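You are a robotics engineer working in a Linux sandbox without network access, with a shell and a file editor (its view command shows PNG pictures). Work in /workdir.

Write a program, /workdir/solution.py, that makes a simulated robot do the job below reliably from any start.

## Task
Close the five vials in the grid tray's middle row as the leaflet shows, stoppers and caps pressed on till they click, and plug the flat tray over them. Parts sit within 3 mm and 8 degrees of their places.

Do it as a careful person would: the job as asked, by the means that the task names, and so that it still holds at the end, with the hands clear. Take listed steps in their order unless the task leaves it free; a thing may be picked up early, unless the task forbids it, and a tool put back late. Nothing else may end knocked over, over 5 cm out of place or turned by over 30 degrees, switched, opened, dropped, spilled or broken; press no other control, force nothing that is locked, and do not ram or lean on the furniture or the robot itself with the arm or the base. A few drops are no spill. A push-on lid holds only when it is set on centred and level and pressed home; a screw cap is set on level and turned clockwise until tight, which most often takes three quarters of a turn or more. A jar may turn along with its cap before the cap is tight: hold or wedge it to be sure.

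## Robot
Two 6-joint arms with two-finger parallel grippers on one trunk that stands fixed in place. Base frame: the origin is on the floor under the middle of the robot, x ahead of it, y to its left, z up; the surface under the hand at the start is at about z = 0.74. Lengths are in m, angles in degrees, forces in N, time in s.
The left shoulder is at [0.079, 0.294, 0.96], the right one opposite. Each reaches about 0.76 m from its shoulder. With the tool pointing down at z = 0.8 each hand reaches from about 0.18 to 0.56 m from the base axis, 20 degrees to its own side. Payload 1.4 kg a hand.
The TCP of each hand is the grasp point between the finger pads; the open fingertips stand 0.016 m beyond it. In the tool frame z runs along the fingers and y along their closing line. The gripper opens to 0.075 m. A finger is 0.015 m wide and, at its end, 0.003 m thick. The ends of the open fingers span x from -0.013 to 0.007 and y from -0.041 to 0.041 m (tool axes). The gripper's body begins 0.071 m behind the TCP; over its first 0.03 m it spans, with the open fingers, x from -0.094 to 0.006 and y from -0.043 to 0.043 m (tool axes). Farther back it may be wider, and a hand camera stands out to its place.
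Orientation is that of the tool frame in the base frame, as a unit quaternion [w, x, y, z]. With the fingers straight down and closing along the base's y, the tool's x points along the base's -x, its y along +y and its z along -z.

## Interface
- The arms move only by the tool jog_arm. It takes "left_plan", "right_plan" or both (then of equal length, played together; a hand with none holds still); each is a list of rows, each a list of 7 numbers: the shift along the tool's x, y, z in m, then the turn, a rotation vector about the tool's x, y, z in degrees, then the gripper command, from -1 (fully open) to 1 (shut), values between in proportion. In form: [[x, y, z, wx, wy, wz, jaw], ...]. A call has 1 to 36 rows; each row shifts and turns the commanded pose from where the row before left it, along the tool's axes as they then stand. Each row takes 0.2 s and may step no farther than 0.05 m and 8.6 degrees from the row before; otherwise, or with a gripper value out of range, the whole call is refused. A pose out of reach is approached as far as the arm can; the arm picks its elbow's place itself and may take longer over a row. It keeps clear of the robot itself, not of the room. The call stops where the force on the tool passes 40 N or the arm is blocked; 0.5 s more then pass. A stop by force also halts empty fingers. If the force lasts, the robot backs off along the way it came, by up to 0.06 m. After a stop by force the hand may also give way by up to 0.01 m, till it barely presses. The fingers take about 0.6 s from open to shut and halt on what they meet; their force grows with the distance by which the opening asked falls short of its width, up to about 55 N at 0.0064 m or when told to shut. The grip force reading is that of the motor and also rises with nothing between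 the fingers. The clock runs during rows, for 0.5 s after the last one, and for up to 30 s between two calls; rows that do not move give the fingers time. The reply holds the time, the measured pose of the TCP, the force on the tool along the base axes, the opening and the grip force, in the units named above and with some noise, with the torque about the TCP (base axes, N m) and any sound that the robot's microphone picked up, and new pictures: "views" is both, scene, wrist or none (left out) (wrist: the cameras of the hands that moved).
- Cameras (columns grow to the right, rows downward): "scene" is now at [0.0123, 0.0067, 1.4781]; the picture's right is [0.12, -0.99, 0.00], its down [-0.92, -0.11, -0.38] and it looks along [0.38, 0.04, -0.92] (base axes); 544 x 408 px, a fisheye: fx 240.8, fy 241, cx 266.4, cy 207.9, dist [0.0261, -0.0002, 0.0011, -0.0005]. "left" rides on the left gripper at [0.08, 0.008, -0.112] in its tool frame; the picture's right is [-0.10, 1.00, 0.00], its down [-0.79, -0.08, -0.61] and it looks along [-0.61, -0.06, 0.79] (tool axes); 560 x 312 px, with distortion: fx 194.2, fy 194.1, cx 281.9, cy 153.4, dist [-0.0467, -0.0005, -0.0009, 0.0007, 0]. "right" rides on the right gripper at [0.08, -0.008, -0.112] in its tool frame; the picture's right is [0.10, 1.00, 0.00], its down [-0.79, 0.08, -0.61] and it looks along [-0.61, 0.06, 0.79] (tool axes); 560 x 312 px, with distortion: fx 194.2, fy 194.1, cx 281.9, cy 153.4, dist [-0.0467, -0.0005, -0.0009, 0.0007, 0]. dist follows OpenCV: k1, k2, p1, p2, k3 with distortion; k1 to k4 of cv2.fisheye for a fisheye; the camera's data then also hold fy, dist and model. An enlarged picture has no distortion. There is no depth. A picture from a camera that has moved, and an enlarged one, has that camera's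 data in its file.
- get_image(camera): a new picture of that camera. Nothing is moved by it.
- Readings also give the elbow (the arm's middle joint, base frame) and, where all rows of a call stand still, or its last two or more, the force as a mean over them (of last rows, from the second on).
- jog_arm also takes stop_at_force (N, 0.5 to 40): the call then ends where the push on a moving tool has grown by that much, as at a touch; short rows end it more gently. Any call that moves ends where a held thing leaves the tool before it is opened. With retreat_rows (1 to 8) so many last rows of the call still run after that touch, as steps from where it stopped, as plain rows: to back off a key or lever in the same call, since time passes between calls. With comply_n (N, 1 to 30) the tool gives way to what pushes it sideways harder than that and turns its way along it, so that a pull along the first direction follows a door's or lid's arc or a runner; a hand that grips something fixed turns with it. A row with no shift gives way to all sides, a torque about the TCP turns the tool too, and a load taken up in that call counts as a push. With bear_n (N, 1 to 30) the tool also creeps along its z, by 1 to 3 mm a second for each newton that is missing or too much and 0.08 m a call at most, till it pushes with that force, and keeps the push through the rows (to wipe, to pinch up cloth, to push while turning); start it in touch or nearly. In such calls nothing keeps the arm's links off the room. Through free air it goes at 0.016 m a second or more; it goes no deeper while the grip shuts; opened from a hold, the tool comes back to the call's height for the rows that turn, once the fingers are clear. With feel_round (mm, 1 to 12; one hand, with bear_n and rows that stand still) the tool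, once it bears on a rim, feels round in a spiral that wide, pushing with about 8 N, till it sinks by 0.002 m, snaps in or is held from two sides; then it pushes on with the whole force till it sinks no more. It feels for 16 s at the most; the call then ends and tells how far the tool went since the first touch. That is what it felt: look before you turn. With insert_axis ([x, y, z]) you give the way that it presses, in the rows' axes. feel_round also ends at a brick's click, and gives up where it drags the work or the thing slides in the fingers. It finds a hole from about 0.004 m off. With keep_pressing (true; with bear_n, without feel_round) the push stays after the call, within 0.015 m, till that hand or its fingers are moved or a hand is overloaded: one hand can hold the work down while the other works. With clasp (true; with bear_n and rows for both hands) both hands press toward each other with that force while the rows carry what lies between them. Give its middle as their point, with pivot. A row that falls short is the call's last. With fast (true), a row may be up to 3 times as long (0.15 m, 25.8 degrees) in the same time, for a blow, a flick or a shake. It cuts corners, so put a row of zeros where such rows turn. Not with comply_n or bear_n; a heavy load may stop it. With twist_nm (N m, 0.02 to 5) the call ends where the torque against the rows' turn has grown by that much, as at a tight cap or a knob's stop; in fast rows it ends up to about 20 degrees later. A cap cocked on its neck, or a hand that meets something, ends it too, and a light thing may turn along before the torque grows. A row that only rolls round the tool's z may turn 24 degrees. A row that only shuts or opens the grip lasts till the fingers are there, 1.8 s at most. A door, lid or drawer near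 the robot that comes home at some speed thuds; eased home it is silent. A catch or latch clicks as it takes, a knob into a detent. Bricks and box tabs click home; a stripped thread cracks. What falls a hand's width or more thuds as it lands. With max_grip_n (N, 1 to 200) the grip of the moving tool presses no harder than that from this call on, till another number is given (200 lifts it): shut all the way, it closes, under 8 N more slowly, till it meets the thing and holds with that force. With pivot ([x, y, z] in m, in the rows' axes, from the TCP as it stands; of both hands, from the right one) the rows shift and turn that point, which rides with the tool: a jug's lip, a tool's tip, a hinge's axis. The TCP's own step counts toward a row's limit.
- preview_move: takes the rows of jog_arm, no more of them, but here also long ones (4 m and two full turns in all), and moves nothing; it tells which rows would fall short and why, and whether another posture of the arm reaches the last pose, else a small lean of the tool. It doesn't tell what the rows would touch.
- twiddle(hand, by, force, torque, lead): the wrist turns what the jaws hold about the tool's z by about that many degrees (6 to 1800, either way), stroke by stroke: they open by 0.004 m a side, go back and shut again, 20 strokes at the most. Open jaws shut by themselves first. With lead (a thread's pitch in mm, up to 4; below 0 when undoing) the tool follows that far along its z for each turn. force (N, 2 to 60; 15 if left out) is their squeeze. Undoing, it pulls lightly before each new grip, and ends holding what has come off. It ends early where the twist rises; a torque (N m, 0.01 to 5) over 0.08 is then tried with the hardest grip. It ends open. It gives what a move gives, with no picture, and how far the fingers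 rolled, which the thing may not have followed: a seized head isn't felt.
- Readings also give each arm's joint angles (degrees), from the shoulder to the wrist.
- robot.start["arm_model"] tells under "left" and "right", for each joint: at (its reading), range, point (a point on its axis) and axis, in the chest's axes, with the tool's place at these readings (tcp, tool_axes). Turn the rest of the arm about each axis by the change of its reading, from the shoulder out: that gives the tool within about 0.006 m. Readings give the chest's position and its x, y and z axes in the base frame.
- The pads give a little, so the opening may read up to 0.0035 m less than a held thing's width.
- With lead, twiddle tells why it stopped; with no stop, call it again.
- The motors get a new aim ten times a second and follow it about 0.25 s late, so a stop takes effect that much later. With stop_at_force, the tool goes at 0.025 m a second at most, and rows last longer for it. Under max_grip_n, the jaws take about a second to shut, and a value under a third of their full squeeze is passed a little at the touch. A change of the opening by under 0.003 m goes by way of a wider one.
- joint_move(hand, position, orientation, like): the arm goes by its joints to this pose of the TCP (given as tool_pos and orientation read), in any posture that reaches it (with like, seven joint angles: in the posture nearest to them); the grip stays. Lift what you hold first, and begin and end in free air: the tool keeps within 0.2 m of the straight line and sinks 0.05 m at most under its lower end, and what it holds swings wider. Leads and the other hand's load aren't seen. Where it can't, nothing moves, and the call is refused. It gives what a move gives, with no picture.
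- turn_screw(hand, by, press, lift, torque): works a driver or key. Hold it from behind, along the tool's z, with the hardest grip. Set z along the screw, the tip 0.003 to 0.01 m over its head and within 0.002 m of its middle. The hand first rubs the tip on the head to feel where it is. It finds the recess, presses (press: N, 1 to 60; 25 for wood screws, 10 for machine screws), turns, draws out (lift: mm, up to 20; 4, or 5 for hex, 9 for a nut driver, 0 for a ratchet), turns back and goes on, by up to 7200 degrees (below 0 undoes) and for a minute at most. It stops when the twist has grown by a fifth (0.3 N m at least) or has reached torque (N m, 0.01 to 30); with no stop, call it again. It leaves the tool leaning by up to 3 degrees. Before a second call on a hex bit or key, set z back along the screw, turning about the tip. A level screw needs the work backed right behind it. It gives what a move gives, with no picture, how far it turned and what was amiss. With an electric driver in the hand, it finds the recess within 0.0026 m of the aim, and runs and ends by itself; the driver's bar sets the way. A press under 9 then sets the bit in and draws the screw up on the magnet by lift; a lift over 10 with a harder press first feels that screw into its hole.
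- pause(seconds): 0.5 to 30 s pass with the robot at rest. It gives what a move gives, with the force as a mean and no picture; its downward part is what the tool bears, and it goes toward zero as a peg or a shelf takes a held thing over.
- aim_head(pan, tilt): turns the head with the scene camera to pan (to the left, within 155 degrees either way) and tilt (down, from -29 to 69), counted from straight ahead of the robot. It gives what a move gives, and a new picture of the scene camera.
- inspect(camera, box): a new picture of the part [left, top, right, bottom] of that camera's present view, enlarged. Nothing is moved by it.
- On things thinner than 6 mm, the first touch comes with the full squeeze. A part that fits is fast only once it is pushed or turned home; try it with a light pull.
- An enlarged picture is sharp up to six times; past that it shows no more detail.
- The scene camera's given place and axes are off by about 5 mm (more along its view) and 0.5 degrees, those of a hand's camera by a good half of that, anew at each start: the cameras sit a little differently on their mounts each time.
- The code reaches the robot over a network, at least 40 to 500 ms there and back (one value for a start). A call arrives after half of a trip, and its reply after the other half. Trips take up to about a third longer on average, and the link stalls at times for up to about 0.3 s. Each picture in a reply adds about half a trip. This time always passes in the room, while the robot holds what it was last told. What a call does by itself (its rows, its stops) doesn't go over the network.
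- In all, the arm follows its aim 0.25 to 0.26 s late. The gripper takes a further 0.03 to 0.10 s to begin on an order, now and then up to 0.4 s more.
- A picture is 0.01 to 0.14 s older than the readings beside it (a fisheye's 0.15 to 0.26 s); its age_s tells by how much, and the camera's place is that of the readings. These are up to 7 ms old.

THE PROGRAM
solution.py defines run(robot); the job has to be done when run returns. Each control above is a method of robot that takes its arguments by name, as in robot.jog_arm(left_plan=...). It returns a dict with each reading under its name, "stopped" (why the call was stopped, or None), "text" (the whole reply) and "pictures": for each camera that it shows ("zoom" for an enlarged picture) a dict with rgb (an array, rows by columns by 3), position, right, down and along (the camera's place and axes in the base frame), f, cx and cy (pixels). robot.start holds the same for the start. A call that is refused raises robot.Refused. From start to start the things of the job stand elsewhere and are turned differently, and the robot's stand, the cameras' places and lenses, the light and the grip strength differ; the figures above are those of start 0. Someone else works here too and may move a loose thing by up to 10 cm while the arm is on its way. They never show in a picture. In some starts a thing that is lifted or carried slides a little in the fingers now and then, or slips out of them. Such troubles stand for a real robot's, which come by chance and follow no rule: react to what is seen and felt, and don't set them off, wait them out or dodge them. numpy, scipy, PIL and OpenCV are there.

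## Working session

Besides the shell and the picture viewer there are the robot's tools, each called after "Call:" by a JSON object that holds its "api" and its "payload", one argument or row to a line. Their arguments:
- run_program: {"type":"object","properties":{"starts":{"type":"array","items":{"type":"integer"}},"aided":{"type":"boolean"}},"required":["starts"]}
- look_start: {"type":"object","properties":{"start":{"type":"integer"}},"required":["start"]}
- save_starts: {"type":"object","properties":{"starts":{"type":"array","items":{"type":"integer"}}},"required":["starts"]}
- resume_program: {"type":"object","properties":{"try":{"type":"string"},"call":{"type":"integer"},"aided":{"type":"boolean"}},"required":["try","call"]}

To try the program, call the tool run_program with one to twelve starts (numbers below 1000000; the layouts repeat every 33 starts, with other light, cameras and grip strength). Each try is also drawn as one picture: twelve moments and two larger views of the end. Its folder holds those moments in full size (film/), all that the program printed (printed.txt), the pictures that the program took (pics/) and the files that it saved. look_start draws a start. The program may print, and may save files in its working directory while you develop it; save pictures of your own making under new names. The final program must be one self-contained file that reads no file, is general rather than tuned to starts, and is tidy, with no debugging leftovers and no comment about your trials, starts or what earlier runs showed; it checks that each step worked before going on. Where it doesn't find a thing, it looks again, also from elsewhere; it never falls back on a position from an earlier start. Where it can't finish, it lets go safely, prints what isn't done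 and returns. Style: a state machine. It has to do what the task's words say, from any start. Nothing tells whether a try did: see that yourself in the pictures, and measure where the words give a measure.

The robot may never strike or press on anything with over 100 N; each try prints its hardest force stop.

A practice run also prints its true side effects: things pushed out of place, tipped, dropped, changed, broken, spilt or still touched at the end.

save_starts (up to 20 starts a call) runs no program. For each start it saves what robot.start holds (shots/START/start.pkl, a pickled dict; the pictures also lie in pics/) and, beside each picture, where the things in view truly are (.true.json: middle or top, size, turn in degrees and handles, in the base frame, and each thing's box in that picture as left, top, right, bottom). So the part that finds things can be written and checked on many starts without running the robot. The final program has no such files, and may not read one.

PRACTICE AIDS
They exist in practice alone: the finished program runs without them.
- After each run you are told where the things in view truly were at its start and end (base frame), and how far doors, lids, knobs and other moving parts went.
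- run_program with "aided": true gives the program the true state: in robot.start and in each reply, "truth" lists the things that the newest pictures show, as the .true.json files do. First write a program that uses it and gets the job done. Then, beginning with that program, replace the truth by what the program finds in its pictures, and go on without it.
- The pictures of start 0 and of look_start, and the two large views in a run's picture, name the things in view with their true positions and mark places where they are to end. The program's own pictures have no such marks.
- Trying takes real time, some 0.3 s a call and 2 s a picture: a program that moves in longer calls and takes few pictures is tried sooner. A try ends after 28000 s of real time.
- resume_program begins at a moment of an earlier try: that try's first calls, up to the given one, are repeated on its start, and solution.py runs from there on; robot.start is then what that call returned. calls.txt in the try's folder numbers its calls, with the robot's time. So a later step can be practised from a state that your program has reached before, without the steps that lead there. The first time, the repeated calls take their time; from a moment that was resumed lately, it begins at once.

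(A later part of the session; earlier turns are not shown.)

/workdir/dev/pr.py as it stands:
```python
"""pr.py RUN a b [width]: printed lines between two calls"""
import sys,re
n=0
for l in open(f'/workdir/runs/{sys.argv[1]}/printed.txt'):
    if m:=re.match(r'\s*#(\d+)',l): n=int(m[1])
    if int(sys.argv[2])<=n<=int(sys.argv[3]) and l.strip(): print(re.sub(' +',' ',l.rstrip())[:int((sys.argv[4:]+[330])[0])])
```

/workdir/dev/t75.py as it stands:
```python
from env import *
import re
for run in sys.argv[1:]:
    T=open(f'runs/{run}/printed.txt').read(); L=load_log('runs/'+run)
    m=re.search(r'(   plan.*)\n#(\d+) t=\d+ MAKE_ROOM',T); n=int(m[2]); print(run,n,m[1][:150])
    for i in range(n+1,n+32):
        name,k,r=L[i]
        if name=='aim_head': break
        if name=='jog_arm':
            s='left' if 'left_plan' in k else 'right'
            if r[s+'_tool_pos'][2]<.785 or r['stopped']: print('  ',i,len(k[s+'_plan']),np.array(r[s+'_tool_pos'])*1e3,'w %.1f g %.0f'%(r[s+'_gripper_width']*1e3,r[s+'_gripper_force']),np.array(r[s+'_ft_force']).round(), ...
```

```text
truly, at the end (base frame, m): long white grid tray middle [0.529, 0.06, 0.754], turned -102.0 degrees; powder vial middle [0.52, 0.016, 0.776], turned 51.0 degrees; powder vial middle [0.529, 0.059, 0.776], turned -178.0 degrees; powder vial middle [0.51, -0.026, 0.776], turned 179.0 degrees; powder vial middle [0.539, 0.102, 0.776], turned -151.0 degrees; powder vial middle [0.548, 0.145, 0.776], turned -175.0 degrees; flat white cover tray middle [0.529, 0.06, 0.791], turned -102.0 degrees; blue vial cap middle [0.52, 0.016, 0.8], turned 62.0 degrees; blue vial cap middle [0.51, -0.026, 0.8], turned -91.0 degrees; blue vial cap middle [0.529, 0.059, 0.8], turned 158.0 degrees; blue vial cap middle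 [0.539, 0.102, 0.8], turned 32.0 degrees; agar dish middle [0.425, -0.495, 0.746], turned 90.0 degrees; agar dish middle [0.425, -0.425, 0.746], turned 90.0 degrees; agar dish middle [0.5, -0.53, 0.746], turned 90.0 degrees; agar dish middle [0.5, -0.46, 0.746], turned 90.0 degrees; agar dish middle [0.5, -0.39, 0.746], turned 90.0 degrees
                                                                                                                                                                                                                                                                                                                                                                                                                                                                                                                                                                                                                                                                                                                                                                                                                                                                                                                                                                                                                                                                                                                                                                                                                                                                                                                                                                                                                                                                                                                                                                                                                                                                                                                                                                                                                                                                                                                                                                                                                                                                                                                                         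                                                                                                                                                                                                                                                                                                                              
END; [3 3 3 3 3]; True; {'pick': 17, 'insert': 17, 'press': 5, 'set_down': 1}; #919 carry: ('the grid tray has been moved')

start 254: the program ran to its end; ended at 1497 s after 1026 calls; force stops 0; side effects: none; picture: runs/041_start254/film.png
truly, at the start (base frame, m): long white grid tray middle [0.55, 0.023, 0.754], turned -84.0 degrees; powder vial middle [0.506, 0.249, 0.764], turned 147.0 degrees; powder vial middle [0.337, 0.278, 0.764], turned -95.0 degrees; powder vial middle [0.427, -0.007, 0.764], turned -115.0 degrees; powder vial middle [0.482, 0.354, 0.764], turned -48.0 degrees; powder vial middle [0.388, 0.255, 0.764], turned -152.0 degrees; flat white cover tray middle [0.655, -0.271, 0.778], turned 158.0 degrees; long grey stopper middle [0.442, 0.134, 0.746], turned -123.0 degrees; blue vial cap middle [0.662, -0.046, 0.747], turned 134.0 degrees; long grey stopper middle [0.429, 0.086, 0.746], turned 160.0 degrees; blue vial cap middle [0.351, 0.007, 0.747], turned 73.0 degrees; long grey stopper middle [0.665, 0.133, 0.746], turned 22.0 degrees; blue vial cap middle [0.462, -0.325, 0.747], turned 162.0 degrees; long grey stopper middle [0.478, -0.157, 0.746], turned 36.0 degrees; blue vial cap middle [0.379, 0.054, 0.747], turned -99.0 degrees; long grey stopper middle [0.361, 0.145, 0.746], turned 98.0 degrees
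truly, at the end (base frame, m): long white grid tray middle [0.537, 0.057, 0.754], turned -99.0 degrees; powder vial middle [0.531, 0.014, 0.776], turned 55.0 degrees; powder vial middle [0.538, 0.057, 0.776], turned -175.0 degrees; powder vial middle [0.525, -0.03, 0.776], turned -177.0 degrees; powder vial middle [0.545, 0.1, 0.776], turned -147.0 degrees; powder vial middle [0.552, 0.144, 0.776], turned -174.0 degrees; flat white cover tray middle [0.538, 0.058, 0.791], turned -99.0 degrees; blue vial cap middle [0.552, 0.144, 0.8], turned 105.0 degrees; long grey stopper middle [0.531, 0.014, 0.798], turned -30.0 degrees; blue vial cap middle [0.525, -0.03, 0.8], turned 162.0 degrees; blue vial cap middle [0.538, 0.057, 0.8], turned 162.0 degrees; blue vial cap middle [0.545, 0.1, 0.8], turned -5.0 degrees; agar dish middle [0.425, -0.495, 0.746], turned 90.0 degrees; agar dish middle [0.425, -0.425, 0.746], turned 90.0 degrees; agar dish middle [0.5, -0.53, 0.746], turned 90.0 degrees; agar dish middle [0.5, -0.46, 0.746], turned 90.0 degrees
                                                                                                                                                                                                                                                                                                                                                                                                                                                                                                                                                                                                                                                                                                                                                                                                                                                                                                                                                                                                                                                                                                                                                                                                                                                                                                                                                                                     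                                                                                                                                                                                                                                                                                                                                                                                                                                                                                                                                                                                                                                                                                                                                                                                                                                                                                                                                                                                                                                                                                                                                               
END; [3 3 3 3 3]; True; {'pick': 16, 'insert': 18, 'press': 5}

start 382: the program ran to its end; ended at 1402 s after 1045 calls; force stops 0; side effects: none; picture: runs/041_start382/film.png
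truly, at the start (base frame, m): long white grid tray middle [0.62, -0.07, 0.754], turned -90.0 degrees; powder vial middle [0.691, 0.165, 0.764], turned -35.0 degrees; powder vial middle [0.516, 0.018, 0.764], turned 48.0 degrees; powder vial middle [0.451, 0.186, 0.764], turned 120.0 degrees; powder vial middle [0.583, 0.261, 0.764], turned 135.0 degrees; powder vial middle [0.604, 0.184, 0.764], turned -11.0 degrees; flat white cover tray middle [0.563, -0.419, 0.774], turned 175.0 degrees; long grey stopper middle [0.662, 0.215, 0.746], turned -89.0 degrees; blue vial cap middle [0.443, 0.016, 0.747], turned 71.0 degrees; long grey stopper middle [0.517, -0.1, 0.746], turned 66.0 degrees; blue vial cap middle [0.406, -0.094, 0.747], turned 66.0 degrees; blue vial cap middle [0.437, 0.072, 0.747], turned -12.0 degrees; long grey stopper middle [0.39, -0.173, 0.746], turned -1.0 degrees; blue vial cap middle [0.425, -0.219, 0.747], turned -27.0 degrees; long grey stopper middle [0.499, -0.147, 0.746], turned 178.0 degrees; blue vial cap middle [0.624, -0.241, 0.747], turned 3.0 degrees
truly, at the end (base frame, m): long white grid tray middle [0.589, -0.078, 0.754], turned -76.0 degrees; powder vial middle [0.589, -0.077, 0.776], turned -52.0 degrees; powder vial middle [0.61, -0.163, 0.776], turned 58.0 degrees; powder vial middle [0.6, -0.12, 0.776], turned 59.0 degrees; powder vial middle [0.579, -0.035, 0.776], turned -176.0 degrees; powder vial middle [0.569, 0.008, 0.776], turned -42.0 degrees; flat white cover tray middle [0.589, -0.078, 0.791], turned -76.0 degrees; blue vial cap middle [0.61, -0.163, 0.8], turned 124.0 degrees; agar dish middle [0.475, -0.525, 0.746], turned 90.0 degrees; agar dish middle [0.475, -0.595, 0.746], turned 90.0 degrees
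                                                                                                                                                                                                                                                                                                                                                                                                                                                                                                                                                                                                                                                                                                                                                                                                                                                                                                                                                                                                                                                                                                                                                                                                                                                                                                                                                                                                                                                                                                                                                                                                                                                                                                                                                                                                                                                                                                                                                                                                                                                                                                                                                                                                                                                                                                                                                                                                                                                                                                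     
END; [3 3 3 3 3]; True; {'pick': 17, 'insert': 16, 'press': 5, 'set_down': 1, 'hand_over': 1}

start 415: the program ran to its end; ended at 1573 s after 1147 calls; force stops 0; side effects: none; picture: runs/041_start415/film.png
truly, at the start (base frame, m): long white grid tray middle [0.62, -0.07, 0.754], turned -90.0 degrees; powder vial middle [0.691, 0.165, 0.764], turned -35.0 degrees; powder vial middle [0.516, 0.018, 0.764], turned 48.0 degrees; powder vial middle [0.451, 0.186, 0.764], turned 120.0 degrees; powder vial middle [0.583, 0.261, 0.764], turned 135.0 degrees; powder vial middle [0.604, 0.184, 0.764], turned -11.0 degrees; flat white cover tray middle [0.563, -0.419, 0.774], turned 175.0 degrees; long grey stopper middle [0.662, 0.215, 0.746], turned -89.0 degrees; blue vial cap middle [0.443, 0.016, 0.747], turned 71.0 degrees; long grey stopper middle [0.517, -0.1, 0.746], turned 66.0 degrees; blue vial cap middle [0.406, -0.094, 0.747], turned 66.0 degrees; blue vial cap middle [0.437, 0.072, 0.747], turned -12.0 degrees; long grey stopper middle [0.39, -0.173, 0.746], turned -1.0 degrees; blue vial cap middle [0.425, -0.219, 0.747], turned -27.0 degrees; long grey stopper middle [0.499, -0.147, 0.746], turned 178.0 degrees; blue vial cap middle [0.624, -0.241, 0.747], turned 3.0 degrees
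truly, at the end (base frame, m): long white grid tray middle [0.585, -0.002, 0.754], turned -75.0 degrees; powder vial middle [0.574, 0.04, 0.776], turned 7.0 degrees; powder vial middle [0.608, -0.086, 0.776], turned 72.0 degrees; powder vial middle [0.597, -0.044, 0.776], turned 86.0 degrees; powder vial middle [0.585, -0.002, 0.776], turned 149.0 degrees; powder vial middle [0.562, 0.083, 0.776], turned 36.0 degrees; flat white cover tray middle [0.585, -0.002, 0.791], turned -75.0 degrees; blue vial cap middle [0.574, 0.04, 0.8], turned 6.0 degrees; blue vial cap middle [0.585, -0.002, 0.8], turned 71.0 degrees; blue vial cap middle [0.597, -0.044, 0.8], turned -23.0 degrees; blue vial cap middle [0.608, -0.086, 0.8], turned 99.0 degrees; agar dish middle [0.475, -0.525, 0.746], turned 90.0 degrees; agar dish middle [0.475, -0.595, 0.746], turned 90.0 degrees
                                                                                                                                                                                                                                                                                                                                                                                                                                                                                                                                                                                                                                                                                                                                                                                                                                                                                                                                                                                                                                                                                                                                                                                                                                                                                                                                                                                                                                                                                                                                                                                  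                                                                                                                                                                                                                                                                                                                                                                                                                                                                                                                                                                                                                                                                                                                                                                                                                                          
END; [3 3 3 3 3]; True; {'pick': 17, 'insert': 17, 'press': 5, 'set_down': 1, 'hand_over': 1}; #47 calibrate: ("the right hand's views of the grid tray do not agree")

start 199: the program ran to its end; ended at 1537 s after 1146 calls; force stops 0; side effects: none; picture: runs/041_start199/film.png
truly, at the start (base frame, m): long white grid tray middle [0.569, -0.024, 0.754], turned -90.0 degrees; powder vial middle [0.621, 0.235, 0.764], turned -11.0 degrees; powder vial middle [0.395, 0.147, 0.764], turned -109.0 degrees; powder vial middle [0.654, 0.302, 0.764], turned 175.0 degrees; powder vial middle [0.421, -0.058, 0.764], turned 81.0 degrees; powder vial middle [0.438, 0.307, 0.764], turned 167.0 degrees; flat white cover tray middle [0.637, -0.34, 0.767], turned -166.0 degrees; blue vial cap middle [0.45, -0.127, 0.747], turned 97.0 degrees; long grey stopper middle [0.47, 0.182, 0.746], turned -36.0 degrees; blue vial cap middle [0.707, -0.218,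 0.747], turned 100.0 degrees; long grey stopper middle [0.369, 0.013, 0.746], turned 157.0 degrees; blue vial cap middle [0.443, 0.057, 0.747], turned -70.0 degrees; long grey stopper middle [0.475, -0.065, 0.746], turned -121.0 degrees; blue vial cap middle [0.439, -0.175, 0.747], turned -164.0 degrees; long grey stopper middle [0.577, 0.167, 0.746], turned -154.0 degrees; blue vial cap middle [0.362, -0.051, 0.747], turned 75.0 degrees
truly, at the end (base frame, m): long white grid tray middle [0.57, -0.024, 0.754], turned -89.0 degrees; powder vial middle [0.571, -0.024, 0.776], turned -30.0 degrees; powder vial middle [0.571, -0.068, 0.776], turned -148.0 degrees; powder vial middle [0.571, 0.019, 0.776], turned 170.0 degrees; powder vial middle [0.572, -0.112, 0.776], turned 125.0 degrees; powder vial middle [0.57, 0.063, 0.776], turned 68.0 degrees; flat white cover tray middle [0.57, -0.025, 0.791], turned -89.0 degrees; blue vial cap middle [0.571, 0.019, 0.8], turned 77.0 degrees; blue vial cap middle [0.572, -0.112, 0.8], turned 132.0 degrees; blue vial cap middle [0.571, -0.024, 0.8], turned -19.0 degrees; blue vial cap middle [0.571, -0.068, 0.8], turned -173.0 degrees; blue vial cap middle [0.57, 0.063, 0.8], turned 97.0 degrees; agar dish middle [0.425, -0.545, 0.746], turned 90.0 degrees; agar dish middle [0.425, -0.475, 0.746], turned 90.0 degrees; agar dish middle [0.5, -0.58, 0.746], turned 90.0 degrees; agar dish middle [0.5, -0.51, 0.746], turned 90.0 degrees
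                                                                                                                                                                                                                                                                                                                                                                                                                                                                                                                                                                                                                                                                                                                                                                                                                                                                                                                                                                                                                                                                                                                                                                                                                                                                                                                                                                                                                                                                                                                                                                                                                                                                                                                                                                                                                                                                                                                                                                                                                                                                                                                                                                                                                                                                                                                                                                                                                                                   
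END; [3 3 3 3 3]; True; {'pick': 18, 'insert': 20, 'press': 5, 'search': 1, 'set_down': 1}; #662 pick: ('the stopper is not where it was seen')

start 77: the program ran to its end; ended at 1554 s after 1036 calls; force stops 0; side effects: none; picture: runs/041_start77/film.png
truly, at the start (base frame, m): long white grid tray middle [0.52, -0.02, 0.754], turned -90.0 degrees; powder vial middle [0.544, 0.177, 0.764], turned 66.0 degrees; powder vial middle [0.558, 0.29, 0.764], turned 105.0 degrees; powder vial middle [0.383, 0.203, 0.764], turned 45.0 degrees; powder vial middle [0.376, 0.085, 0.764], turned -151.0 degrees; powder vial middle [0.336, 0.3, 0.764], turned 18.0 degrees; flat white cover tray middle [0.47, -0.296, 0.779], turned -3.0 degrees; long grey stopper middle [0.533, 0.234, 0.746], turned -132.0 degrees; blue vial cap middle [0.329, -0.105, 0.747], turned -170.0 degrees; long grey stopper middle [0.428, 0.201, 0.746], turned -1.0 degrees; blue vial cap middle [0.406, -0.02, 0.747], turned 21.0 degrees; long grey stopper middle [0.336, 0.255, 0.746], turned 15.0 degrees; blue vial cap middle [0.378, -0.118, 0.747], turned 167.0 degrees; long grey stopper middle [0.303, 0.042, 0.746], turned -6.0 degrees; blue vial cap middle [0.338, -0.23, 0.747], turned -12.0 degrees; long grey stopper middle [0.368, -0.17, 0.746], turned -169.0 degrees
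truly, at the end (base frame, m): long white grid tray middle [0.52, -0.02, 0.754], turned -90.0 degrees; powder vial middle [0.521, -0.064, 0.776], turned -14.0 degrees; powder vial middle [0.521, 0.067, 0.776], turned 84.0 degrees; powder vial middle [0.521, 0.023, 0.776], turned 79.0 degrees; powder vial middle [0.521, -0.108, 0.776], turned 177.0 degrees; powder vial middle [0.521, -0.021, 0.776], turned 39.0 degrees; flat white cover tray middle [0.521, -0.02, 0.791], turned 90.0 degrees; blue vial cap middle [0.521, 0.067, 0.8], turned 140.0 degrees; blue vial cap middle [0.521, -0.108, 0.8], turned 90.0 degrees; blue vial cap middle [0.521, 0.023, 0.8], turned 136.0 degrees; long grey stopper middle [0.521, -0.064, 0.798], turned -35.0 degrees; blue vial cap middle [0.521, -0.021, 0.8], turned -22.0 degrees; blue vial cap middle [0.521, -0.064, 0.8], turned -149.0 degrees; agar dish middle [0.375, -0.545, 0.746], turned 90.0 degrees; agar dish middle [0.375, -0.475, 0.746], turned 90.0 degrees; agar dish middle [0.45, -0.58, 0.746], turned 90.0 degrees
                                                                                                                                                                                                                                                                                                                                                                                                                                                                                                                                                                                                                                                                                                                                                                                                                                                                                                                                                                                                                                                                                                                                                                                                                                                                                                                                                                           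                                                                                                                                                                                                                                                                                                                                                                                                                                                                                                                                                                                                                                                                                                                                                                                                                                                                                                                                                                                                                                                                                                                                                         
END; [3 3 3 3 3]; True; {'pick': 16, 'insert': 17, 'press': 5}

start 83: the program ran to its end; ended at 1299 s after 963 calls; force stops 0; side effects: none; picture: runs/041_start83/film.png
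truly, at the start (base frame, m): long white grid tray middle [0.54, 0.156, 0.754], turned -87.0 degrees; powder vial middle [0.449, 0.429, 0.764], turned -42.0 degrees; powder vial middle [0.554, 0.353, 0.764], turned -36.0 degrees; powder vial middle [0.307, 0.345, 0.764], turned 100.0 degrees; powder vial middle [0.386, 0.198, 0.764], turned -5.0 degrees; powder vial middle [0.332, 0.068, 0.764], turned -58.0 degrees; flat white cover tray middle [0.54, -0.175, 0.779], turned 0.0 degrees; long grey stopper middle [0.428, 0.363, 0.746], turned -100.0 degrees; blue vial cap middle [0.353, -0.161, 0.747], turned -155.0 degrees; long grey stopper middle [0.353, 0.266, 0.746], turned 24.0 degrees; blue vial cap middle [0.332, -0.047, 0.747], turned 27.0 degrees; long grey stopper middle [0.324, 0.205, 0.746], turned -70.0 degrees; blue vial cap middle [0.31, 0.15, 0.747], turned -37.0 degrees; long grey stopper middle [0.485, 0.377, 0.746], turned 16.0 degrees; blue vial cap middle [0.532, -0.08, 0.747], turned -44.0 degrees; long grey stopper middle [0.57, -0.029, 0.746], turned 26.0 degrees
truly, at the end (base frame, m): long white grid tray middle [0.543, 0.158, 0.754], turned -87.0 degrees; powder vial middle [0.545, 0.113, 0.776], turned -21.0 degrees; powder vial middle [0.538, 0.246, 0.776], turned -53.0 degrees; powder vial middle [0.54, 0.201, 0.776], turned 124.0 degrees; powder vial middle [0.548, 0.071, 0.776], turned -8.0 degrees; powder vial middle [0.543, 0.157, 0.776], turned -14.0 degrees; flat white cover tray middle [0.543, 0.159, 0.791], turned 93.0 degrees; blue vial cap middle [0.545, 0.113, 0.8], turned 148.0 degrees; blue vial cap middle [0.54, 0.201, 0.8], turned 48.0 degrees; blue vial cap middle [0.543, 0.157, 0.8], turned 6.0 degrees; blue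 vial cap middle [0.538, 0.246, 0.8], turned -72.0 degrees; blue vial cap middle [0.548, 0.071, 0.8], turned 37.0 degrees; agar dish middle [0.375, -0.445, 0.746], turned 90.0 degrees; agar dish middle [0.375, -0.375, 0.746], turned 90.0 degrees; agar dish middle [0.45, -0.48, 0.746], turned 90.0 degrees; agar dish middle [0.45, -0.41, 0.746], turned 90.0 degrees
                                                                                                                                                                                                                                                                                                                                                                                                                                                                                                                                                                                                                                                                                                                                                                                                                                                                                                                                                                                                                                                                                                                                                                                                                                                                                                                                                                                                                                                                                                                                                                                                                                                                                                                                                                                                                                                                                                                                                                                                                                                                                                                  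                                                                                                                                                                                                                                                                                                                                                                                                                  
END; [3 3 3 3 3]; True; {'pick': 16, 'insert': 16, 'press': 5}

start 86: the program ran to its end; ended at 1523 s after 1082 calls; force stops 0; side effects: none; picture: runs/041_start86/film.png
truly, at the start (base frame, m): long white grid tray middle [0.515, -0.046, 0.754], turned -89.0 degrees; powder vial middle [0.591, 0.234, 0.764], turned -129.0 degrees; powder vial middle [0.349, 0.023, 0.764], turned -44.0 degrees; powder vial middle [0.529, 0.122, 0.764], turned -164.0 degrees; powder vial middle [0.387, 0.108, 0.764], turned 3.0 degrees; powder vial middle [0.395, -0.033, 0.764], turned 72.0 degrees; flat white cover tray middle [0.493, -0.368, 0.759], turned -13.0 degrees; long grey stopper middle [0.292, 0.062, 0.746], turned -152.0 degrees; blue vial cap middle [0.532, -0.224, 0.747], turned 14.0 degrees; long grey stopper middle [0.557, 0.186, 0.746], turned 131.0 degrees; blue vial cap middle [0.344, -0.218, 0.747], turned -95.0 degrees; long grey stopper middle [0.439, 0.162, 0.746], turned -20.0 degrees; blue vial cap middle [0.383, -0.289, 0.747], turned 57.0 degrees; long grey stopper middle [0.384, 0.167, 0.746], turned -160.0 degrees; blue vial cap middle [0.585, -0.229, 0.747], turned 157.0 degrees; long grey stopper middle [0.592, 0.136, 0.746], turned 165.0 degrees
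truly, at the end (base frame, m): long white grid tray middle [0.517, -0.046, 0.754], turned -89.0 degrees; powder vial middle [0.516, 0.041, 0.776], turned -127.0 degrees; powder vial middle [0.517, -0.045, 0.776], turned 7.0 degrees; powder vial middle [0.518, -0.134, 0.776], turned -152.0 degrees; powder vial middle [0.516, -0.003, 0.776], turned 26.0 degrees; powder vial middle [0.518, -0.09, 0.776], turned 135.0 degrees; flat white cover tray middle [0.517, -0.046, 0.791], turned 91.0 degrees; blue vial cap middle [0.517, -0.045, 0.8], turned 15.0 degrees; blue vial cap middle [0.516, -0.003, 0.8], turned -125.0 degrees; blue vial cap middle [0.518, -0.134, 0.8], turned -142.0 degrees; blue vial cap middle [0.518, -0.09, 0.8], turned -142.0 degrees; blue vial cap middle [0.516, 0.041, 0.8], turned -139.0 degrees; agar dish middle [0.375, -0.525, 0.746], turned 90.0 degrees; agar dish middle [0.375, -0.595, 0.746], turned 90.0 degrees; agar dish middle [0.45, -0.56, 0.746], turned 90.0 degrees; agar dish middle [0.45, -0.49, 0.746], turned 90.0 degrees
                                                                                                                                                                                                                                                                                                                                                                                                                                                                                                                                                                                                                                                                                                                                                                                                                                                                                                                                                                                                                                                                                                                                                                                                                                                                                                                                                                              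                                                                                                                                                                                                                                                                                                                                                                                                                                                                                                                                                                                                                                                                                                                                                                                                                                                                                                                                                                                                                                                                                      
END; [3 3 3 3 3]; True; {'pick': 18, 'insert': 18, 'press': 5, 'set_down': 1}; #64 pick: ('the vial is not where it was seen')

start 87: the program ran to its end; ended at 1590 s after 1074 calls; force stops 0; side effects: none; picture: runs/041_start87/film.png
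truly, at the start (base frame, m): long white grid tray middle [0.544, 0.09, 0.754], turned 96.0 degrees; powder vial middle [0.376, 0.417, 0.764], turned -27.0 degrees; powder vial middle [0.453, 0.271, 0.764], turned 33.0 degrees; powder vial middle [0.306, -0.04, 0.764], turned 141.0 degrees; powder vial middle [0.394, 0.036, 0.764], turned -155.0 degrees; powder vial middle [0.392, 0.101, 0.764], turned -161.0 degrees; flat white cover tray middle [0.635, -0.197, 0.779], turned 165.0 degrees; long grey stopper middle [0.429, 0.396, 0.746], turned 155.0 degrees; blue vial cap middle [0.59, 0.281, 0.747], turned 89.0 degrees; long grey stopper middle [0.631, 0.398, 0.746], turned 42.0 degrees; blue vial cap middle [0.394, -0.019, 0.747], turned -18.0 degrees; long grey stopper middle [0.336, 0.235, 0.746], turned 52.0 degrees; blue vial cap middle [0.459, -0.096, 0.747], turned 152.0 degrees; long grey stopper middle [0.523, 0.304, 0.746], turned -66.0 degrees; blue vial cap middle [0.329, 0.043, 0.747], turned 86.0 degrees; long grey stopper middle [0.375, -0.14, 0.746], turned 3.0 degrees
truly, at the end (base frame, m): long white grid tray middle [0.544, 0.09, 0.754], turned 96.0 degrees; powder vial middle [0.545, 0.09, 0.776], turned -24.0 degrees; powder vial middle [0.54, 0.133, 0.776], turned 98.0 degrees; powder vial middle [0.554, 0.002, 0.776], turned 86.0 degrees; powder vial middle [0.549, 0.046, 0.776], turned -86.0 degrees; powder vial middle [0.536, 0.178, 0.776], turned -126.0 degrees; flat white cover tray middle [0.544, 0.09, 0.791], turned 96.0 degrees; blue vial cap middle [0.554, 0.002, 0.8], turned 137.0 degrees; agar dish middle [0.375, -0.445, 0.746], turned 90.0 degrees; agar dish middle [0.375, -0.375, 0.746], turned 90.0 degrees; agar dish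 middle [0.45, -0.48, 0.746], turned 90.0 degrees; agar dish middle [0.45, -0.41, 0.746], turned 90.0 degrees; sampler base middle [0.513, -0.64, 0.756], turned -90.0 degrees; agar dish middle [0.45, -0.34, 0.746], turned 90.0 degrees
                                                                                                                                                                                                                                                                                                                                                                                                                                                                                                                                                                                                                                                                                                                                                                                                                                                                                                                                                                                                                                                                                                                                                                                                                                                                                                                                                                                                                                                                                                                                                                                                                                                                                                                                                                                                                                                                                                                                                                                                                                                                                                                                                                                                                                                     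                                                                                                                                                                                                                                                                               
END; [3 3 3 3 3]; True; {'pick': 16, 'insert': 16, 'press': 8}

start 90: the program ran to its end; ended at 1620 s after 1189 calls; force stops 0; side effects: none; picture: runs/041_start90/film.png
truly, at the start (base frame, m): long white grid tray middle [0.484, -0.051, 0.754], turned -85.0 degrees; powder vial middle [0.276, 0.254, 0.764], turned -126.0 degrees; powder vial middle [0.408, 0.127, 0.764], turned 112.0 degrees; powder vial middle [0.354, -0.069, 0.764], turned 109.0 degrees; powder vial middle [0.508, 0.179, 0.764], turned 152.0 degrees; powder vial middle [0.297, 0.005, 0.764], turned -71.0 degrees; flat white cover tray middle [0.49, -0.325, 0.779], turned 0.0 degrees; long grey stopper middle [0.423, 0.192, 0.746], turned 169.0 degrees; blue vial cap middle [0.405, -0.42, 0.747], turned 78.0 degrees; long grey stopper middle [0.525, 0.224, 0.746], turned 74.0 degrees; blue vial cap middle [0.348, -0.14, 0.747], turned -51.0 degrees; long grey stopper middle [0.289, -0.113, 0.746], turned -41.0 degrees; long grey stopper middle [0.264, -0.167, 0.746], turned -20.0 degrees; blue vial cap middle [0.559, -0.236, 0.747], turned 51.0 degrees; long grey stopper middle [0.309, -0.204, 0.746], turned 124.0 degrees; blue vial cap middle [0.243, -0.406, 0.747], turned -94.0 degrees
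truly, at the end (base frame, m): long white grid tray middle [0.485, -0.051, 0.754], turned -85.0 degrees; powder vial middle [0.488, -0.096, 0.776], turned 138.0 degrees; powder vial middle [0.481, -0.007, 0.776], turned 137.0 degrees; powder vial middle [0.485, -0.051, 0.776], turned 174.0 degrees; powder vial middle [0.479, 0.036, 0.776], turned 83.0 degrees; powder vial middle [0.493, -0.139, 0.776], turned -125.0 degrees; flat white cover tray middle [0.485, -0.051, 0.791], turned 95.0 degrees; long grey stopper middle [0.481, -0.007, 0.798], turned 174.0 degrees; blue vial cap middle [0.485, -0.051, 0.8], turned 92.0 degrees; blue vial cap middle [0.479, 0.036, 0.8], turned -77.0 degrees; long grey stopper middle [0.493, -0.139, 0.798], turned -77.0 degrees; blue vial cap middle [0.481, -0.007, 0.8], turned -125.0 degrees; blue vial cap middle [0.488, -0.096, 0.8], turned 107.0 degrees; agar dish middle [0.325, -0.525, 0.746], turned 90.0 degrees; agar dish middle [0.325, -0.595, 0.746], turned 90.0 degrees; agar dish middle [0.4, -0.56, 0.746], turned 90.0 degrees
                                                                                                                                                                                                                                                                                                                                                                                                                                                                                                                                                                                                                                                                                                                                                                                                                                                                                                                                                                                                                                                                                                                                                                                                                                                                                                                                                              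                                                                                                                                                                                                                                                                                                                                                                                                                                                                                                                                                                                                                                                                                                              
END; [3 3 3 3 3]; True; {'pick': 19, 'insert': 18, 'press': 5, 'set_down': 1, 'search': 5}; #830 carry: ('there is no free way for the right arm'); #920 search: ('no way is found to move the cap'); #935 pick: ('the cap is not where it was seen'); #1045 choose: ('no way is found to move the cap'); #1052 choose: ('no way is found to move the cap'); #1059 choose: ('no way is found to move the cap'); #1066 choose: ('no way is found to move the cap'); #1144 pick: ('the fingers do not get to the cover')
```

```bash
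cd /workdir; export OMP_NUM_THREADS=1 OPENBLAS_NUM_THREADS=1
cp -r src cache/src_041
cd dev; python3 pr.py 041_start90 800 1189 170 | head -120
```

```text
 #800 tray [-0. -0.3 -0.6] [-0.1 0.1 -0. ] tilt 0.1 0.97 141
 lower turn 0.0 w 24.6
#803 t=978 CHECK cap [2 2 2 2 3]
 #805 tray [0.4 1.3 2. ] [ 0.1 -0.1 0.1] tilt 0.1 0.97 160
 #806 seated [ 0.1 -0.2 -0.6] [ 0.4 -0.2 -0. ] tilt 0.6 1.0 152
#806 t=979 SURVEY cap [2 3 2 2 3]
 seen [0, 0, 3, 0] tray [483.1 -53.2 768. ] 94.6
#815 t=990 CHOOSE cap [2 3 2 2 3]
 plan right seat 2 cost 4.7 part [ 403.5 -421.9 740. ] tilt 0 slant 48 [-7.4 0. 19.1] [-34. 42. 17. 38. 46. -97.] [ 23. 36. 16. 0. 28. -32.]
#815 t=990 PICK cap [2 3 2 2 3]
 #818 any [-1.3 0.7 -0.6] [-0.3 0.2 -0. ] tilt 0.3 1.0 150
 #824 resting [-0.2 -1.4 -0.4] [-0.1 0.1 -0. ] tilt 0.5 0.9 134
#830 t=1016 CARRY cap [2 3 2 2 3]
carry: there is no free way for the right arm
#830 t=1016 RECOVER cap [2 3 2 2 3]
#832 t=1020 SURVEY cap [2 3 2 2 3]
 seen [0, 0, 2, 0] tray [484.1 -53.1 768. ] 94.5
#840 t=1028 CHOOSE cap [2 3 2 2 3]
 plan right seat table cost 4.3 part [ 491. -140.8 793.7] tilt 0 slant 48 [-6.8 0. 19.3] [ 17. 29. 32. -16. 12. -13.] [ 46. 38. 29. -0. 40. -55.]
#840 t=1028 SET_DOWN cap [2 3 2 2 3]
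 #843 held [-0.2 0.5 0.3] [ 0.5 0.1 -0. ] tilt 0.3 0.83 85
 lower (-0.4 0.6 11.1|3) (0.2 -0.8 11.1|3) (0.4 -0.5 10.1|3) (0.2 -0.3 7.3|4) (0.3 0.3 5.4|3) (0.3 0.2 3.9|3) (0.3 0.2 2.9|3) (0.9 -0.2 0.6|5) (1.2 -0.7 0.3|6) (1.5 -1.1 
#858 t=1061 SURVEY cap [2 3 2 2 3]
 seen [0, 0, 3, 0] tray [484.1 -53. 768. ] 94.5
#867 t=1074 CHOOSE cap [2 3 2 2 3]
 plan right seat 2 cost 0.3 part [278.4 54. 740. ] tilt 0 slant 30 [-6. 0. 20.6] [ 52. 43. 8. 34. 28. -78.] [ 25. 51. -20. 49. 27. -68.]
#867 t=1074 PICK cap [2 3 2 2 3]
 #870 any [-0.6 -0.5 14.6] [ -75.8 -162.6 -0.5] tilt 179.4 1.0 152
 #874 resting [-0.5 0.5 -0.4] [-0. -0.1 -0. ] tilt 0.2 1.0 151
#878 t=1099 CARRY cap [2 3 2 2 3]
 #880 held [0. 1.1 0.2] [ 0. -0.3 0. ] tilt 1.2 1.0 96
 #881 tray [-0.1 -1.8 -0.2] [ 0.2 0.2 -0.3] tilt 0.2 0.99 161
#881 t=1104 ALIGN cap [2 3 2 2 3]
 #883 held [-0. 0.3 -0.1] [ 1.2 0.1 -0. ] tilt 1.4 1.0 95
 #884 tray [-0. -0.1 -0.2] [ 0. -0.1 0. ] tilt 0.2 0.97 159
 #888 held [-0. 0.1 -0.2] [-0.3 0. 0. ] tilt 0.5 0.97 93
 #889 tray [-0.5 1.1 0.5] [-0.1 -0. 0.1] tilt 0.2 0.99 161
#889 t=1110 INSERT cap [2 3 2 2 3]
 lower (-0.8 0.6 14.3|1) (-0.1 -0.3 11.9|2) (-0.4 -1.2 10.0|2) (0.8 -0.9 8.3|4) (0.3 0.3 5.3|0) (0.1 0.6 3.1|0) (0.4 0.2 0.5|1) (0.2 -0.3 0.4|2) (0.5 -0.8 -0.4|5) (1.0 -1
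 #900 held [-0. -0.1 0.1] [-0.9 -0.1 0. ] tilt 0.7 1.0 96
 #901 tray [-0.8 1.3 -0.8] [-0.1 0.2 0.3] tilt 0.2 0.97 152
 lower P(-0.5 -0.3 -1.4|8 snap) turn 0.2 w 24.7
#905 t=1123 CHECK cap [2 3 2 2 3]
 #907 tray [ 1.2 -1.3 1.8] [ 0.1 -0.3 -0.3] tilt 0.2 1.0 151
 #908 seated [ 0.6 0.1 -0.6] [ 0.2 -0.2 -0. ] tilt 0.4 1.0 151
#908 t=1124 SURVEY cap [2 3 3 2 3]
 seen [0, 0, 2, 0] tray [483.2 -53.1 768. ] 94.6
#917 t=1135 CHOOSE cap [2 3 3 2 3]
#917 t=1135 SEARCH cap [2 3 3 2 3]
 #920 any [ 2. 0.4 -2.4] [-0. -0.2 -0. ] tilt 0.2 1.0 151
search: no way is found to move the cap
#920 t=1143 RECOVER cap [2 3 3 2 3]
#922 t=1160 SURVEY cap [2 3 3 2 3]
 seen [0, 0, 2, 0] tray [483.9 -53.2 768. ] 94.6
#930 t=1164 CHOOSE cap [2 3 3 2 3]
#930 t=1164 SEARCH cap [2 3 3 2 3]
 #933 any [ 0.9 -0.2 11.1] [-179.7 0. -0.6] tilt 179.5 1.0 152
 plan right seat 0 cost 0.2 part [ 524.1 -397.7 740.1] tilt 0 slant 25 [-4.9 0. 20.7] [ -9. 47. 0. 22. -14. 28.] [ 17. 45. -10. 47. 22. -67.]
#933 t=1173 PICK cap [2 3 3 2 3]
 #935 any [ 0.3 1.8 -0.5] [-0.2 0.2 0. ] tilt 0.1 0.49 74
pick: the cap is not where it was seen
#935 t=1178 RECOVER cap [2 3 3 2 3]
#937 t=1184 SURVEY cap [2 3 3 2 3]
 seen [0, 0, 2, 0] tray [482.9 -52.9 768. ] 94.6
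#945 t=1189 CHOOSE cap [2 3 3 2 3]
#945 t=1189 SEARCH cap [2 3 3 2 3]
 #981 any [-0.1 0.6 -1.1] [-0.3 -0.2 0. ] tilt 0.4 1.0 153
 plan right seat 3 cost 7.0 part [ 557.2 -239.3 740.9] tilt 0 slant 35 [-6.3 0. 20.3] [ 15. 69. -43. 68. -37. 95.] [ 28. 57. -31. 57. 33. -75.]
#981 t=1294 PICK cap [2 3 3 2 3]
 #983 any [ 0.3 0. 12.1] [ 137.6 -115.5 1.1] tilt 179.4 1.0 152
 #989 resting [ 0.5 1.7 -0.7] [ 0.3 0.2 -0. ] tilt 0.3 0.6 90
#1003 t=1325 CARRY cap [2 3 3 2 3]
 #1006 held [0.1 0.3 1.2] [-0.7 -0.3 -0.1] tilt 1.3 1.0 83
 #1007 tray [ 0.8 -1. -0.4] [ 0.4 0.1 -0.3] tilt 0.4 0.98 109
#1007 t=1337 ALIGN cap [2 3 3 2 3]
 #1009 held [ 0. -0.1 -0.1] [3.8 0.9 0. ] tilt 4.0 0.98 82
 #1010 tray [ 0.3 -0.7 -0.1] [ 0. 0.1 -0. ] tilt 0.4 0.99 111
 #1015 held [-0. 0.2 -0.1] [0.9 0.2 0. ] tilt 2.0 0.98 82
 #1016 tray [-1.2 2.2 0.2] [-0.1 0. 0.3] tilt 0.3 0.98 118
#1016 t=1344 INSERT cap [2 3 3 2 3]
 lower (-1.1 -0.3 15.3|-0) (-0.7 0.1 14.3|2) (-0.7 1.8 12.3|2) (-0.2 1.4 10.0|2) (-0.2 0.4 8.6|1) (-0.3 0.8 6.3|3) (-1.1 0.2 2.8|2) (-0.1 0.2 1.3|2) (0.1 -0.0 0.2|4) (0.3
 #1027 held [ 0.1 -0.1 0.2] [-0.6 -0.2 0. ] tilt 1.0 0.87 72
 #1028 tray [-0.5 -0. -0.6] [0.1 0.1 0. ] tilt 0.4 0.96 108
 lower P(0.5 -1.2 -0.7|7) P(0.5 -0.9 -2.4|10 snap) turn 0.1 w 24.6
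#1033 t=1358 CHECK cap [2 3 3 2 3]
 #1035 tray [ 1.8 -0.9 2. ] [ 0.1 -0.2 -0.2] tilt 0.4 0.99 115
 #1036 seated [-0.3 0.6 -0.7] [-0.1 -0.2 -0. ] tilt 0.3 0.97 147
#1036 t=1358 SURVEY cap [2 3 3 3 3]
 seen [0, 0, 1, 0] tray [483.1 -53.3 768. ] 94.5
#1045 t=1369 CHOOSE cap [2 3 3 3 3]
choose: no way is found to move the cap
#1045 t=1369 RECOVER cap [2 3 3 3 3]
#1045 t=1369 SURVEY cap [2 3 3 3 3]
 seen [0, 0, 1, 0] tray [483.9 -53.2 768. ] 94.6
#1052 t=1369 CHOOSE cap [2 3 3 3 3]
choose: no way is found to move the cap
#1052 t=1369 RECOVER cap [2 3 3 3 3]
#1052 t=1369 SURVEY cap [2 3 3 3 3]
 seen [0, 0, 1, 0] tray [482.8 -52.9 768. ] 94.6
#1059 t=1369 CHOOSE cap [2 3 3 3 3]
choose: no way is found to move the cap
#1059 t=1369 RECOVER cap [2 3 3 3 3]
#1059 t=1369 SURVEY cap [2 3 3 3 3]
 seen [0, 0, 1, 0] tray [483.1 -53.2 768. ] 94.6
#1066 t=1369 CHOOSE cap [2 3 3 3 3]
choose: no way is found to move the cap
#1066 t=1369 RECOVER cap [2 3 3 3 3]
#1066 t=1369 SURVEY cap [2 3 3 3 3]
 seen [0, 0, 1, 0] tray [483.9 -53.2 768. ] 94.6
#1073 t=1369 CHOOSE cap [2 3 3 3 3]
#1073 t=1369 SEARCH cap [2 3 3 3 3]
 #1076 any [ 1.2 0.5 -2.2] [-0. -0. -0.] tilt 0.1 1.0 151
 plan right seat 0 cost 0.4 part [ 523.5 -397.5 740. ] tilt 0 slant 35 [-6.3 0. 20.3] [-14. 42. 15. 2. 13. -21.] [ 13. 43. -4. 41. 32. -69.]
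#1076 t=1450 PICK cap [2 3 3 3 3]
 #1078 any [ 0.3 1.3 12.2] [-179.2 -15.7 -0.8] tilt 179.6 1.0 152
 #1083 resting [ 0.2 0.8 -0.3] [-0.1 0.4 -0. ] tilt 0.4 0.95 142
#1087 t=1465 CARRY cap [2 3 3 3 3]
 #1089 held [0.2 1.8 2.3] [-0.7 0.2 -0.1] tilt 1.2 0.95 84
 #1090 tray [-1.6 0.5 -0.2] [ 0. -0.1 0.2] tilt 0.1 0.92 180
#1090 t=1471 ALIGN cap [2 3 3 3 3]Exception ignored on flushing sys.stdout:
BrokenPipeError: [Errno 32] Broken pipe
```

```bash
cd /workdir/dev; export OMP_NUM_THREADS=1 OPENBLAS_NUM_THREADS=1; python3 pr.py 041_start221 860 990 170 | head -60; python3 t75.py 041 2>&1 | head -70
```

```text
 #861 held [-0.1 0.3 0. ] [1.9 1. 0. ] tilt 2.0 0.83 83
 #862 tray [-0.4 0.3 -1.5] [ 0.2 0.2 -0. ] tilt 0.3 0.97 112
 lower turn 0.0 w 24.5
#865 t=1477 CHECK cap [3 2 2 3 3]
 #867 tray [ 0.6 -0.1 2.6] [-0.1 -0.1 0. ] tilt 0.2 0.99 133
 #868 seated [ 0.7 -0.1 -0.6] [0. 0.1 0. ] tilt 0.3 1.0 151
#868 t=1479 SURVEY cap [3 2 3 3 3]
 seen [0, 0, 1, 1] tray [541.1 19.4 768. ] 95.5
#877 t=1491 CHOOSE cap [3 2 3 3 3]
 plan left seat aside cost 3.4 part [541.1 19.4 768. ] tilt 0 slant 30 [22. 42.7 4.1] [-32. 55. -15. 30. 16. -36.] [-26. 47. 1. 18. 7. -17.]
#877 t=1491 MAKE_ROOM cap [3 2 3 3 3]
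 #880 tray [-0.8 -1.2 -0.4] [0.2 0. 0. ] tilt 0.2 0.97 138
#894 t=1566 SURVEY cap [3 2 3 3 3]
 seen [0, 0, 1, 1] tray [528.2 50.6 768. ] 80.4
#903 t=1576 CHOOSE cap [3 2 3 3 3]
 plan right seat 1 cost 2.1 part [651.9 -50.7 740. ] tilt 0 slant 50 [-7.6 0. 18.8] [ 19. 76. -45. 16. 16. -14.] [ 29. 48. -1. 1. 16. -15.]
#903 t=1576 PICK cap [3 2 3 3 3]
 #906 any [ 3.7 2.3 -2.2] [-0.1 0.5 0. ] tilt 0.5 1.0 150
 #911 resting [ 3.1 3.3 -0.1] [ 0. 0.1 -0. ] tilt 0.6 0.96 143
#916 t=1612 CARRY cap [3 2 3 3 3]
 #918 held [ 1.3 1.4 -0.1] [-0.4 0.1 0.3] tilt 1.6 0.94 97
 #919 tray [-11.5 7.5 0.9] [ 0.2 0.1 -3. ] tilt 0.2 0.98 149
carry: the grid tray has been moved
#919 t=1617 RECOVER cap [3 2 3 3 3]
#921 t=1622 SURVEY cap [3 2 3 3 3]
 seen [0, 0, 0, 1] tray [519.7 57.5 768. ] 77.0
#929 t=1630 CHOOSE cap [3 2 3 3 3]
 plan right seat table cost 4.4 part [509.8 14.6 793.7] tilt 0 slant 51 [-7.9 0. 18.8] [ 31. 46. 3. -4. 12. -11.] [ 44. 45. 21. -15. 27. -26.]
#929 t=1630 SET_DOWN cap [3 2 3 3 3]
 #932 held [ 0.1 0.7 -0.1] [ 0.1 -0. -0. ] tilt 0.4 0.87 90
 lower (-0.2 -0.5 10.6|4) (-0.3 0.2 7.1|3) (-0.8 0.2 4.5|3) (-0.7 -0.2 3.6|3) (0.3 -0.7 2.2|4) (2.0 -0.7 2.1|4) (2.8 -1.2 1.8|5) (2.7 -1.7 1.6|7) (3.0 -1.5 1.4|7) turn 2.
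#947 t=1674 SURVEY cap [3 2 3 3 3]
 seen [0, 0, 1, 1] tray [519.7 57.4 768. ] 77.0
#956 t=1685 CHOOSE cap [3 2 3 3 3]
 plan left seat 1 cost 0.7 part [354. 96.7 740. ] tilt 0 slant 35 [-6.3 0. 20.3] [-41. 34. 28. 20. 31. -70.] [-24. 58. -30. 46. -31. 51.]
#956 t=1685 PICK cap [3 2 3 3 3]
 #958 any [-2.3 -3.2 14. ] [-173.7 -46.5 -0.8] tilt 179.5 1.0 152
 #964 resting [ 0.6 0.5 -0.2] [-0.2 0.4 -0. ] tilt 0.4 0.98 147
#968 t=1717 CARRY cap [3 2 3 3 3]
 #971 held [ 0.1 -1. 0.3] [ 0.4 0.3 -0.1] tilt 0.5 1.0 98
 #972 tray [-1.4 -3.6 -0.7] [-0.3 0.1 -0.3] tilt 0.3 0.98 101
#972 t=1727 ALIGN cap [3 2 3 3 3]
 #974 held [-0. 0. -0.] [0. 0. 0.] tilt 0.5 0.93 91
 #975 tray [ 0.3 0.5 -0.3] [-0.1 -0.1 -0. ] tilt 0.4 0.93 95
 #982 held [ 0.1 -0.6 -0.3] [-1.2 -0.1 -0. ] tilt 1.6 0.95 94
 #983 tray [ 0.8 -0.2 1.6] [-0.1 0. -0.1] tilt 0.5 0.96 98
#983 t=1740 INSERT cap [3 2 3 3 3]
 lower (0.3 -0.9 12.8|-0) (0.7 -0.4 12.5|0) (0.8 0.1 12.1|2) (0.4 -0.4 9.8|2) (0.2 0.2 9.2|3) (-0.1 0.9 7.5|2) (0.3 0.3 5.0|2) (0.6 0.2 2.5|2) (-0.4 -0.6 0.3|3) (0.0 0.1 
Traceback (most recent call last):
  File "/workdir/dev/t75.py", line 4, in <module>
    T=open(f'runs/{run}/printed.txt').read(); L=load_log('runs/'+run)
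      ~~~~^^^^^^^^^^^^^^^^^^^^^^^^^^^
FileNotFoundError: [Errno 2] No such file or directory: 'runs/041/printed.txt'
```

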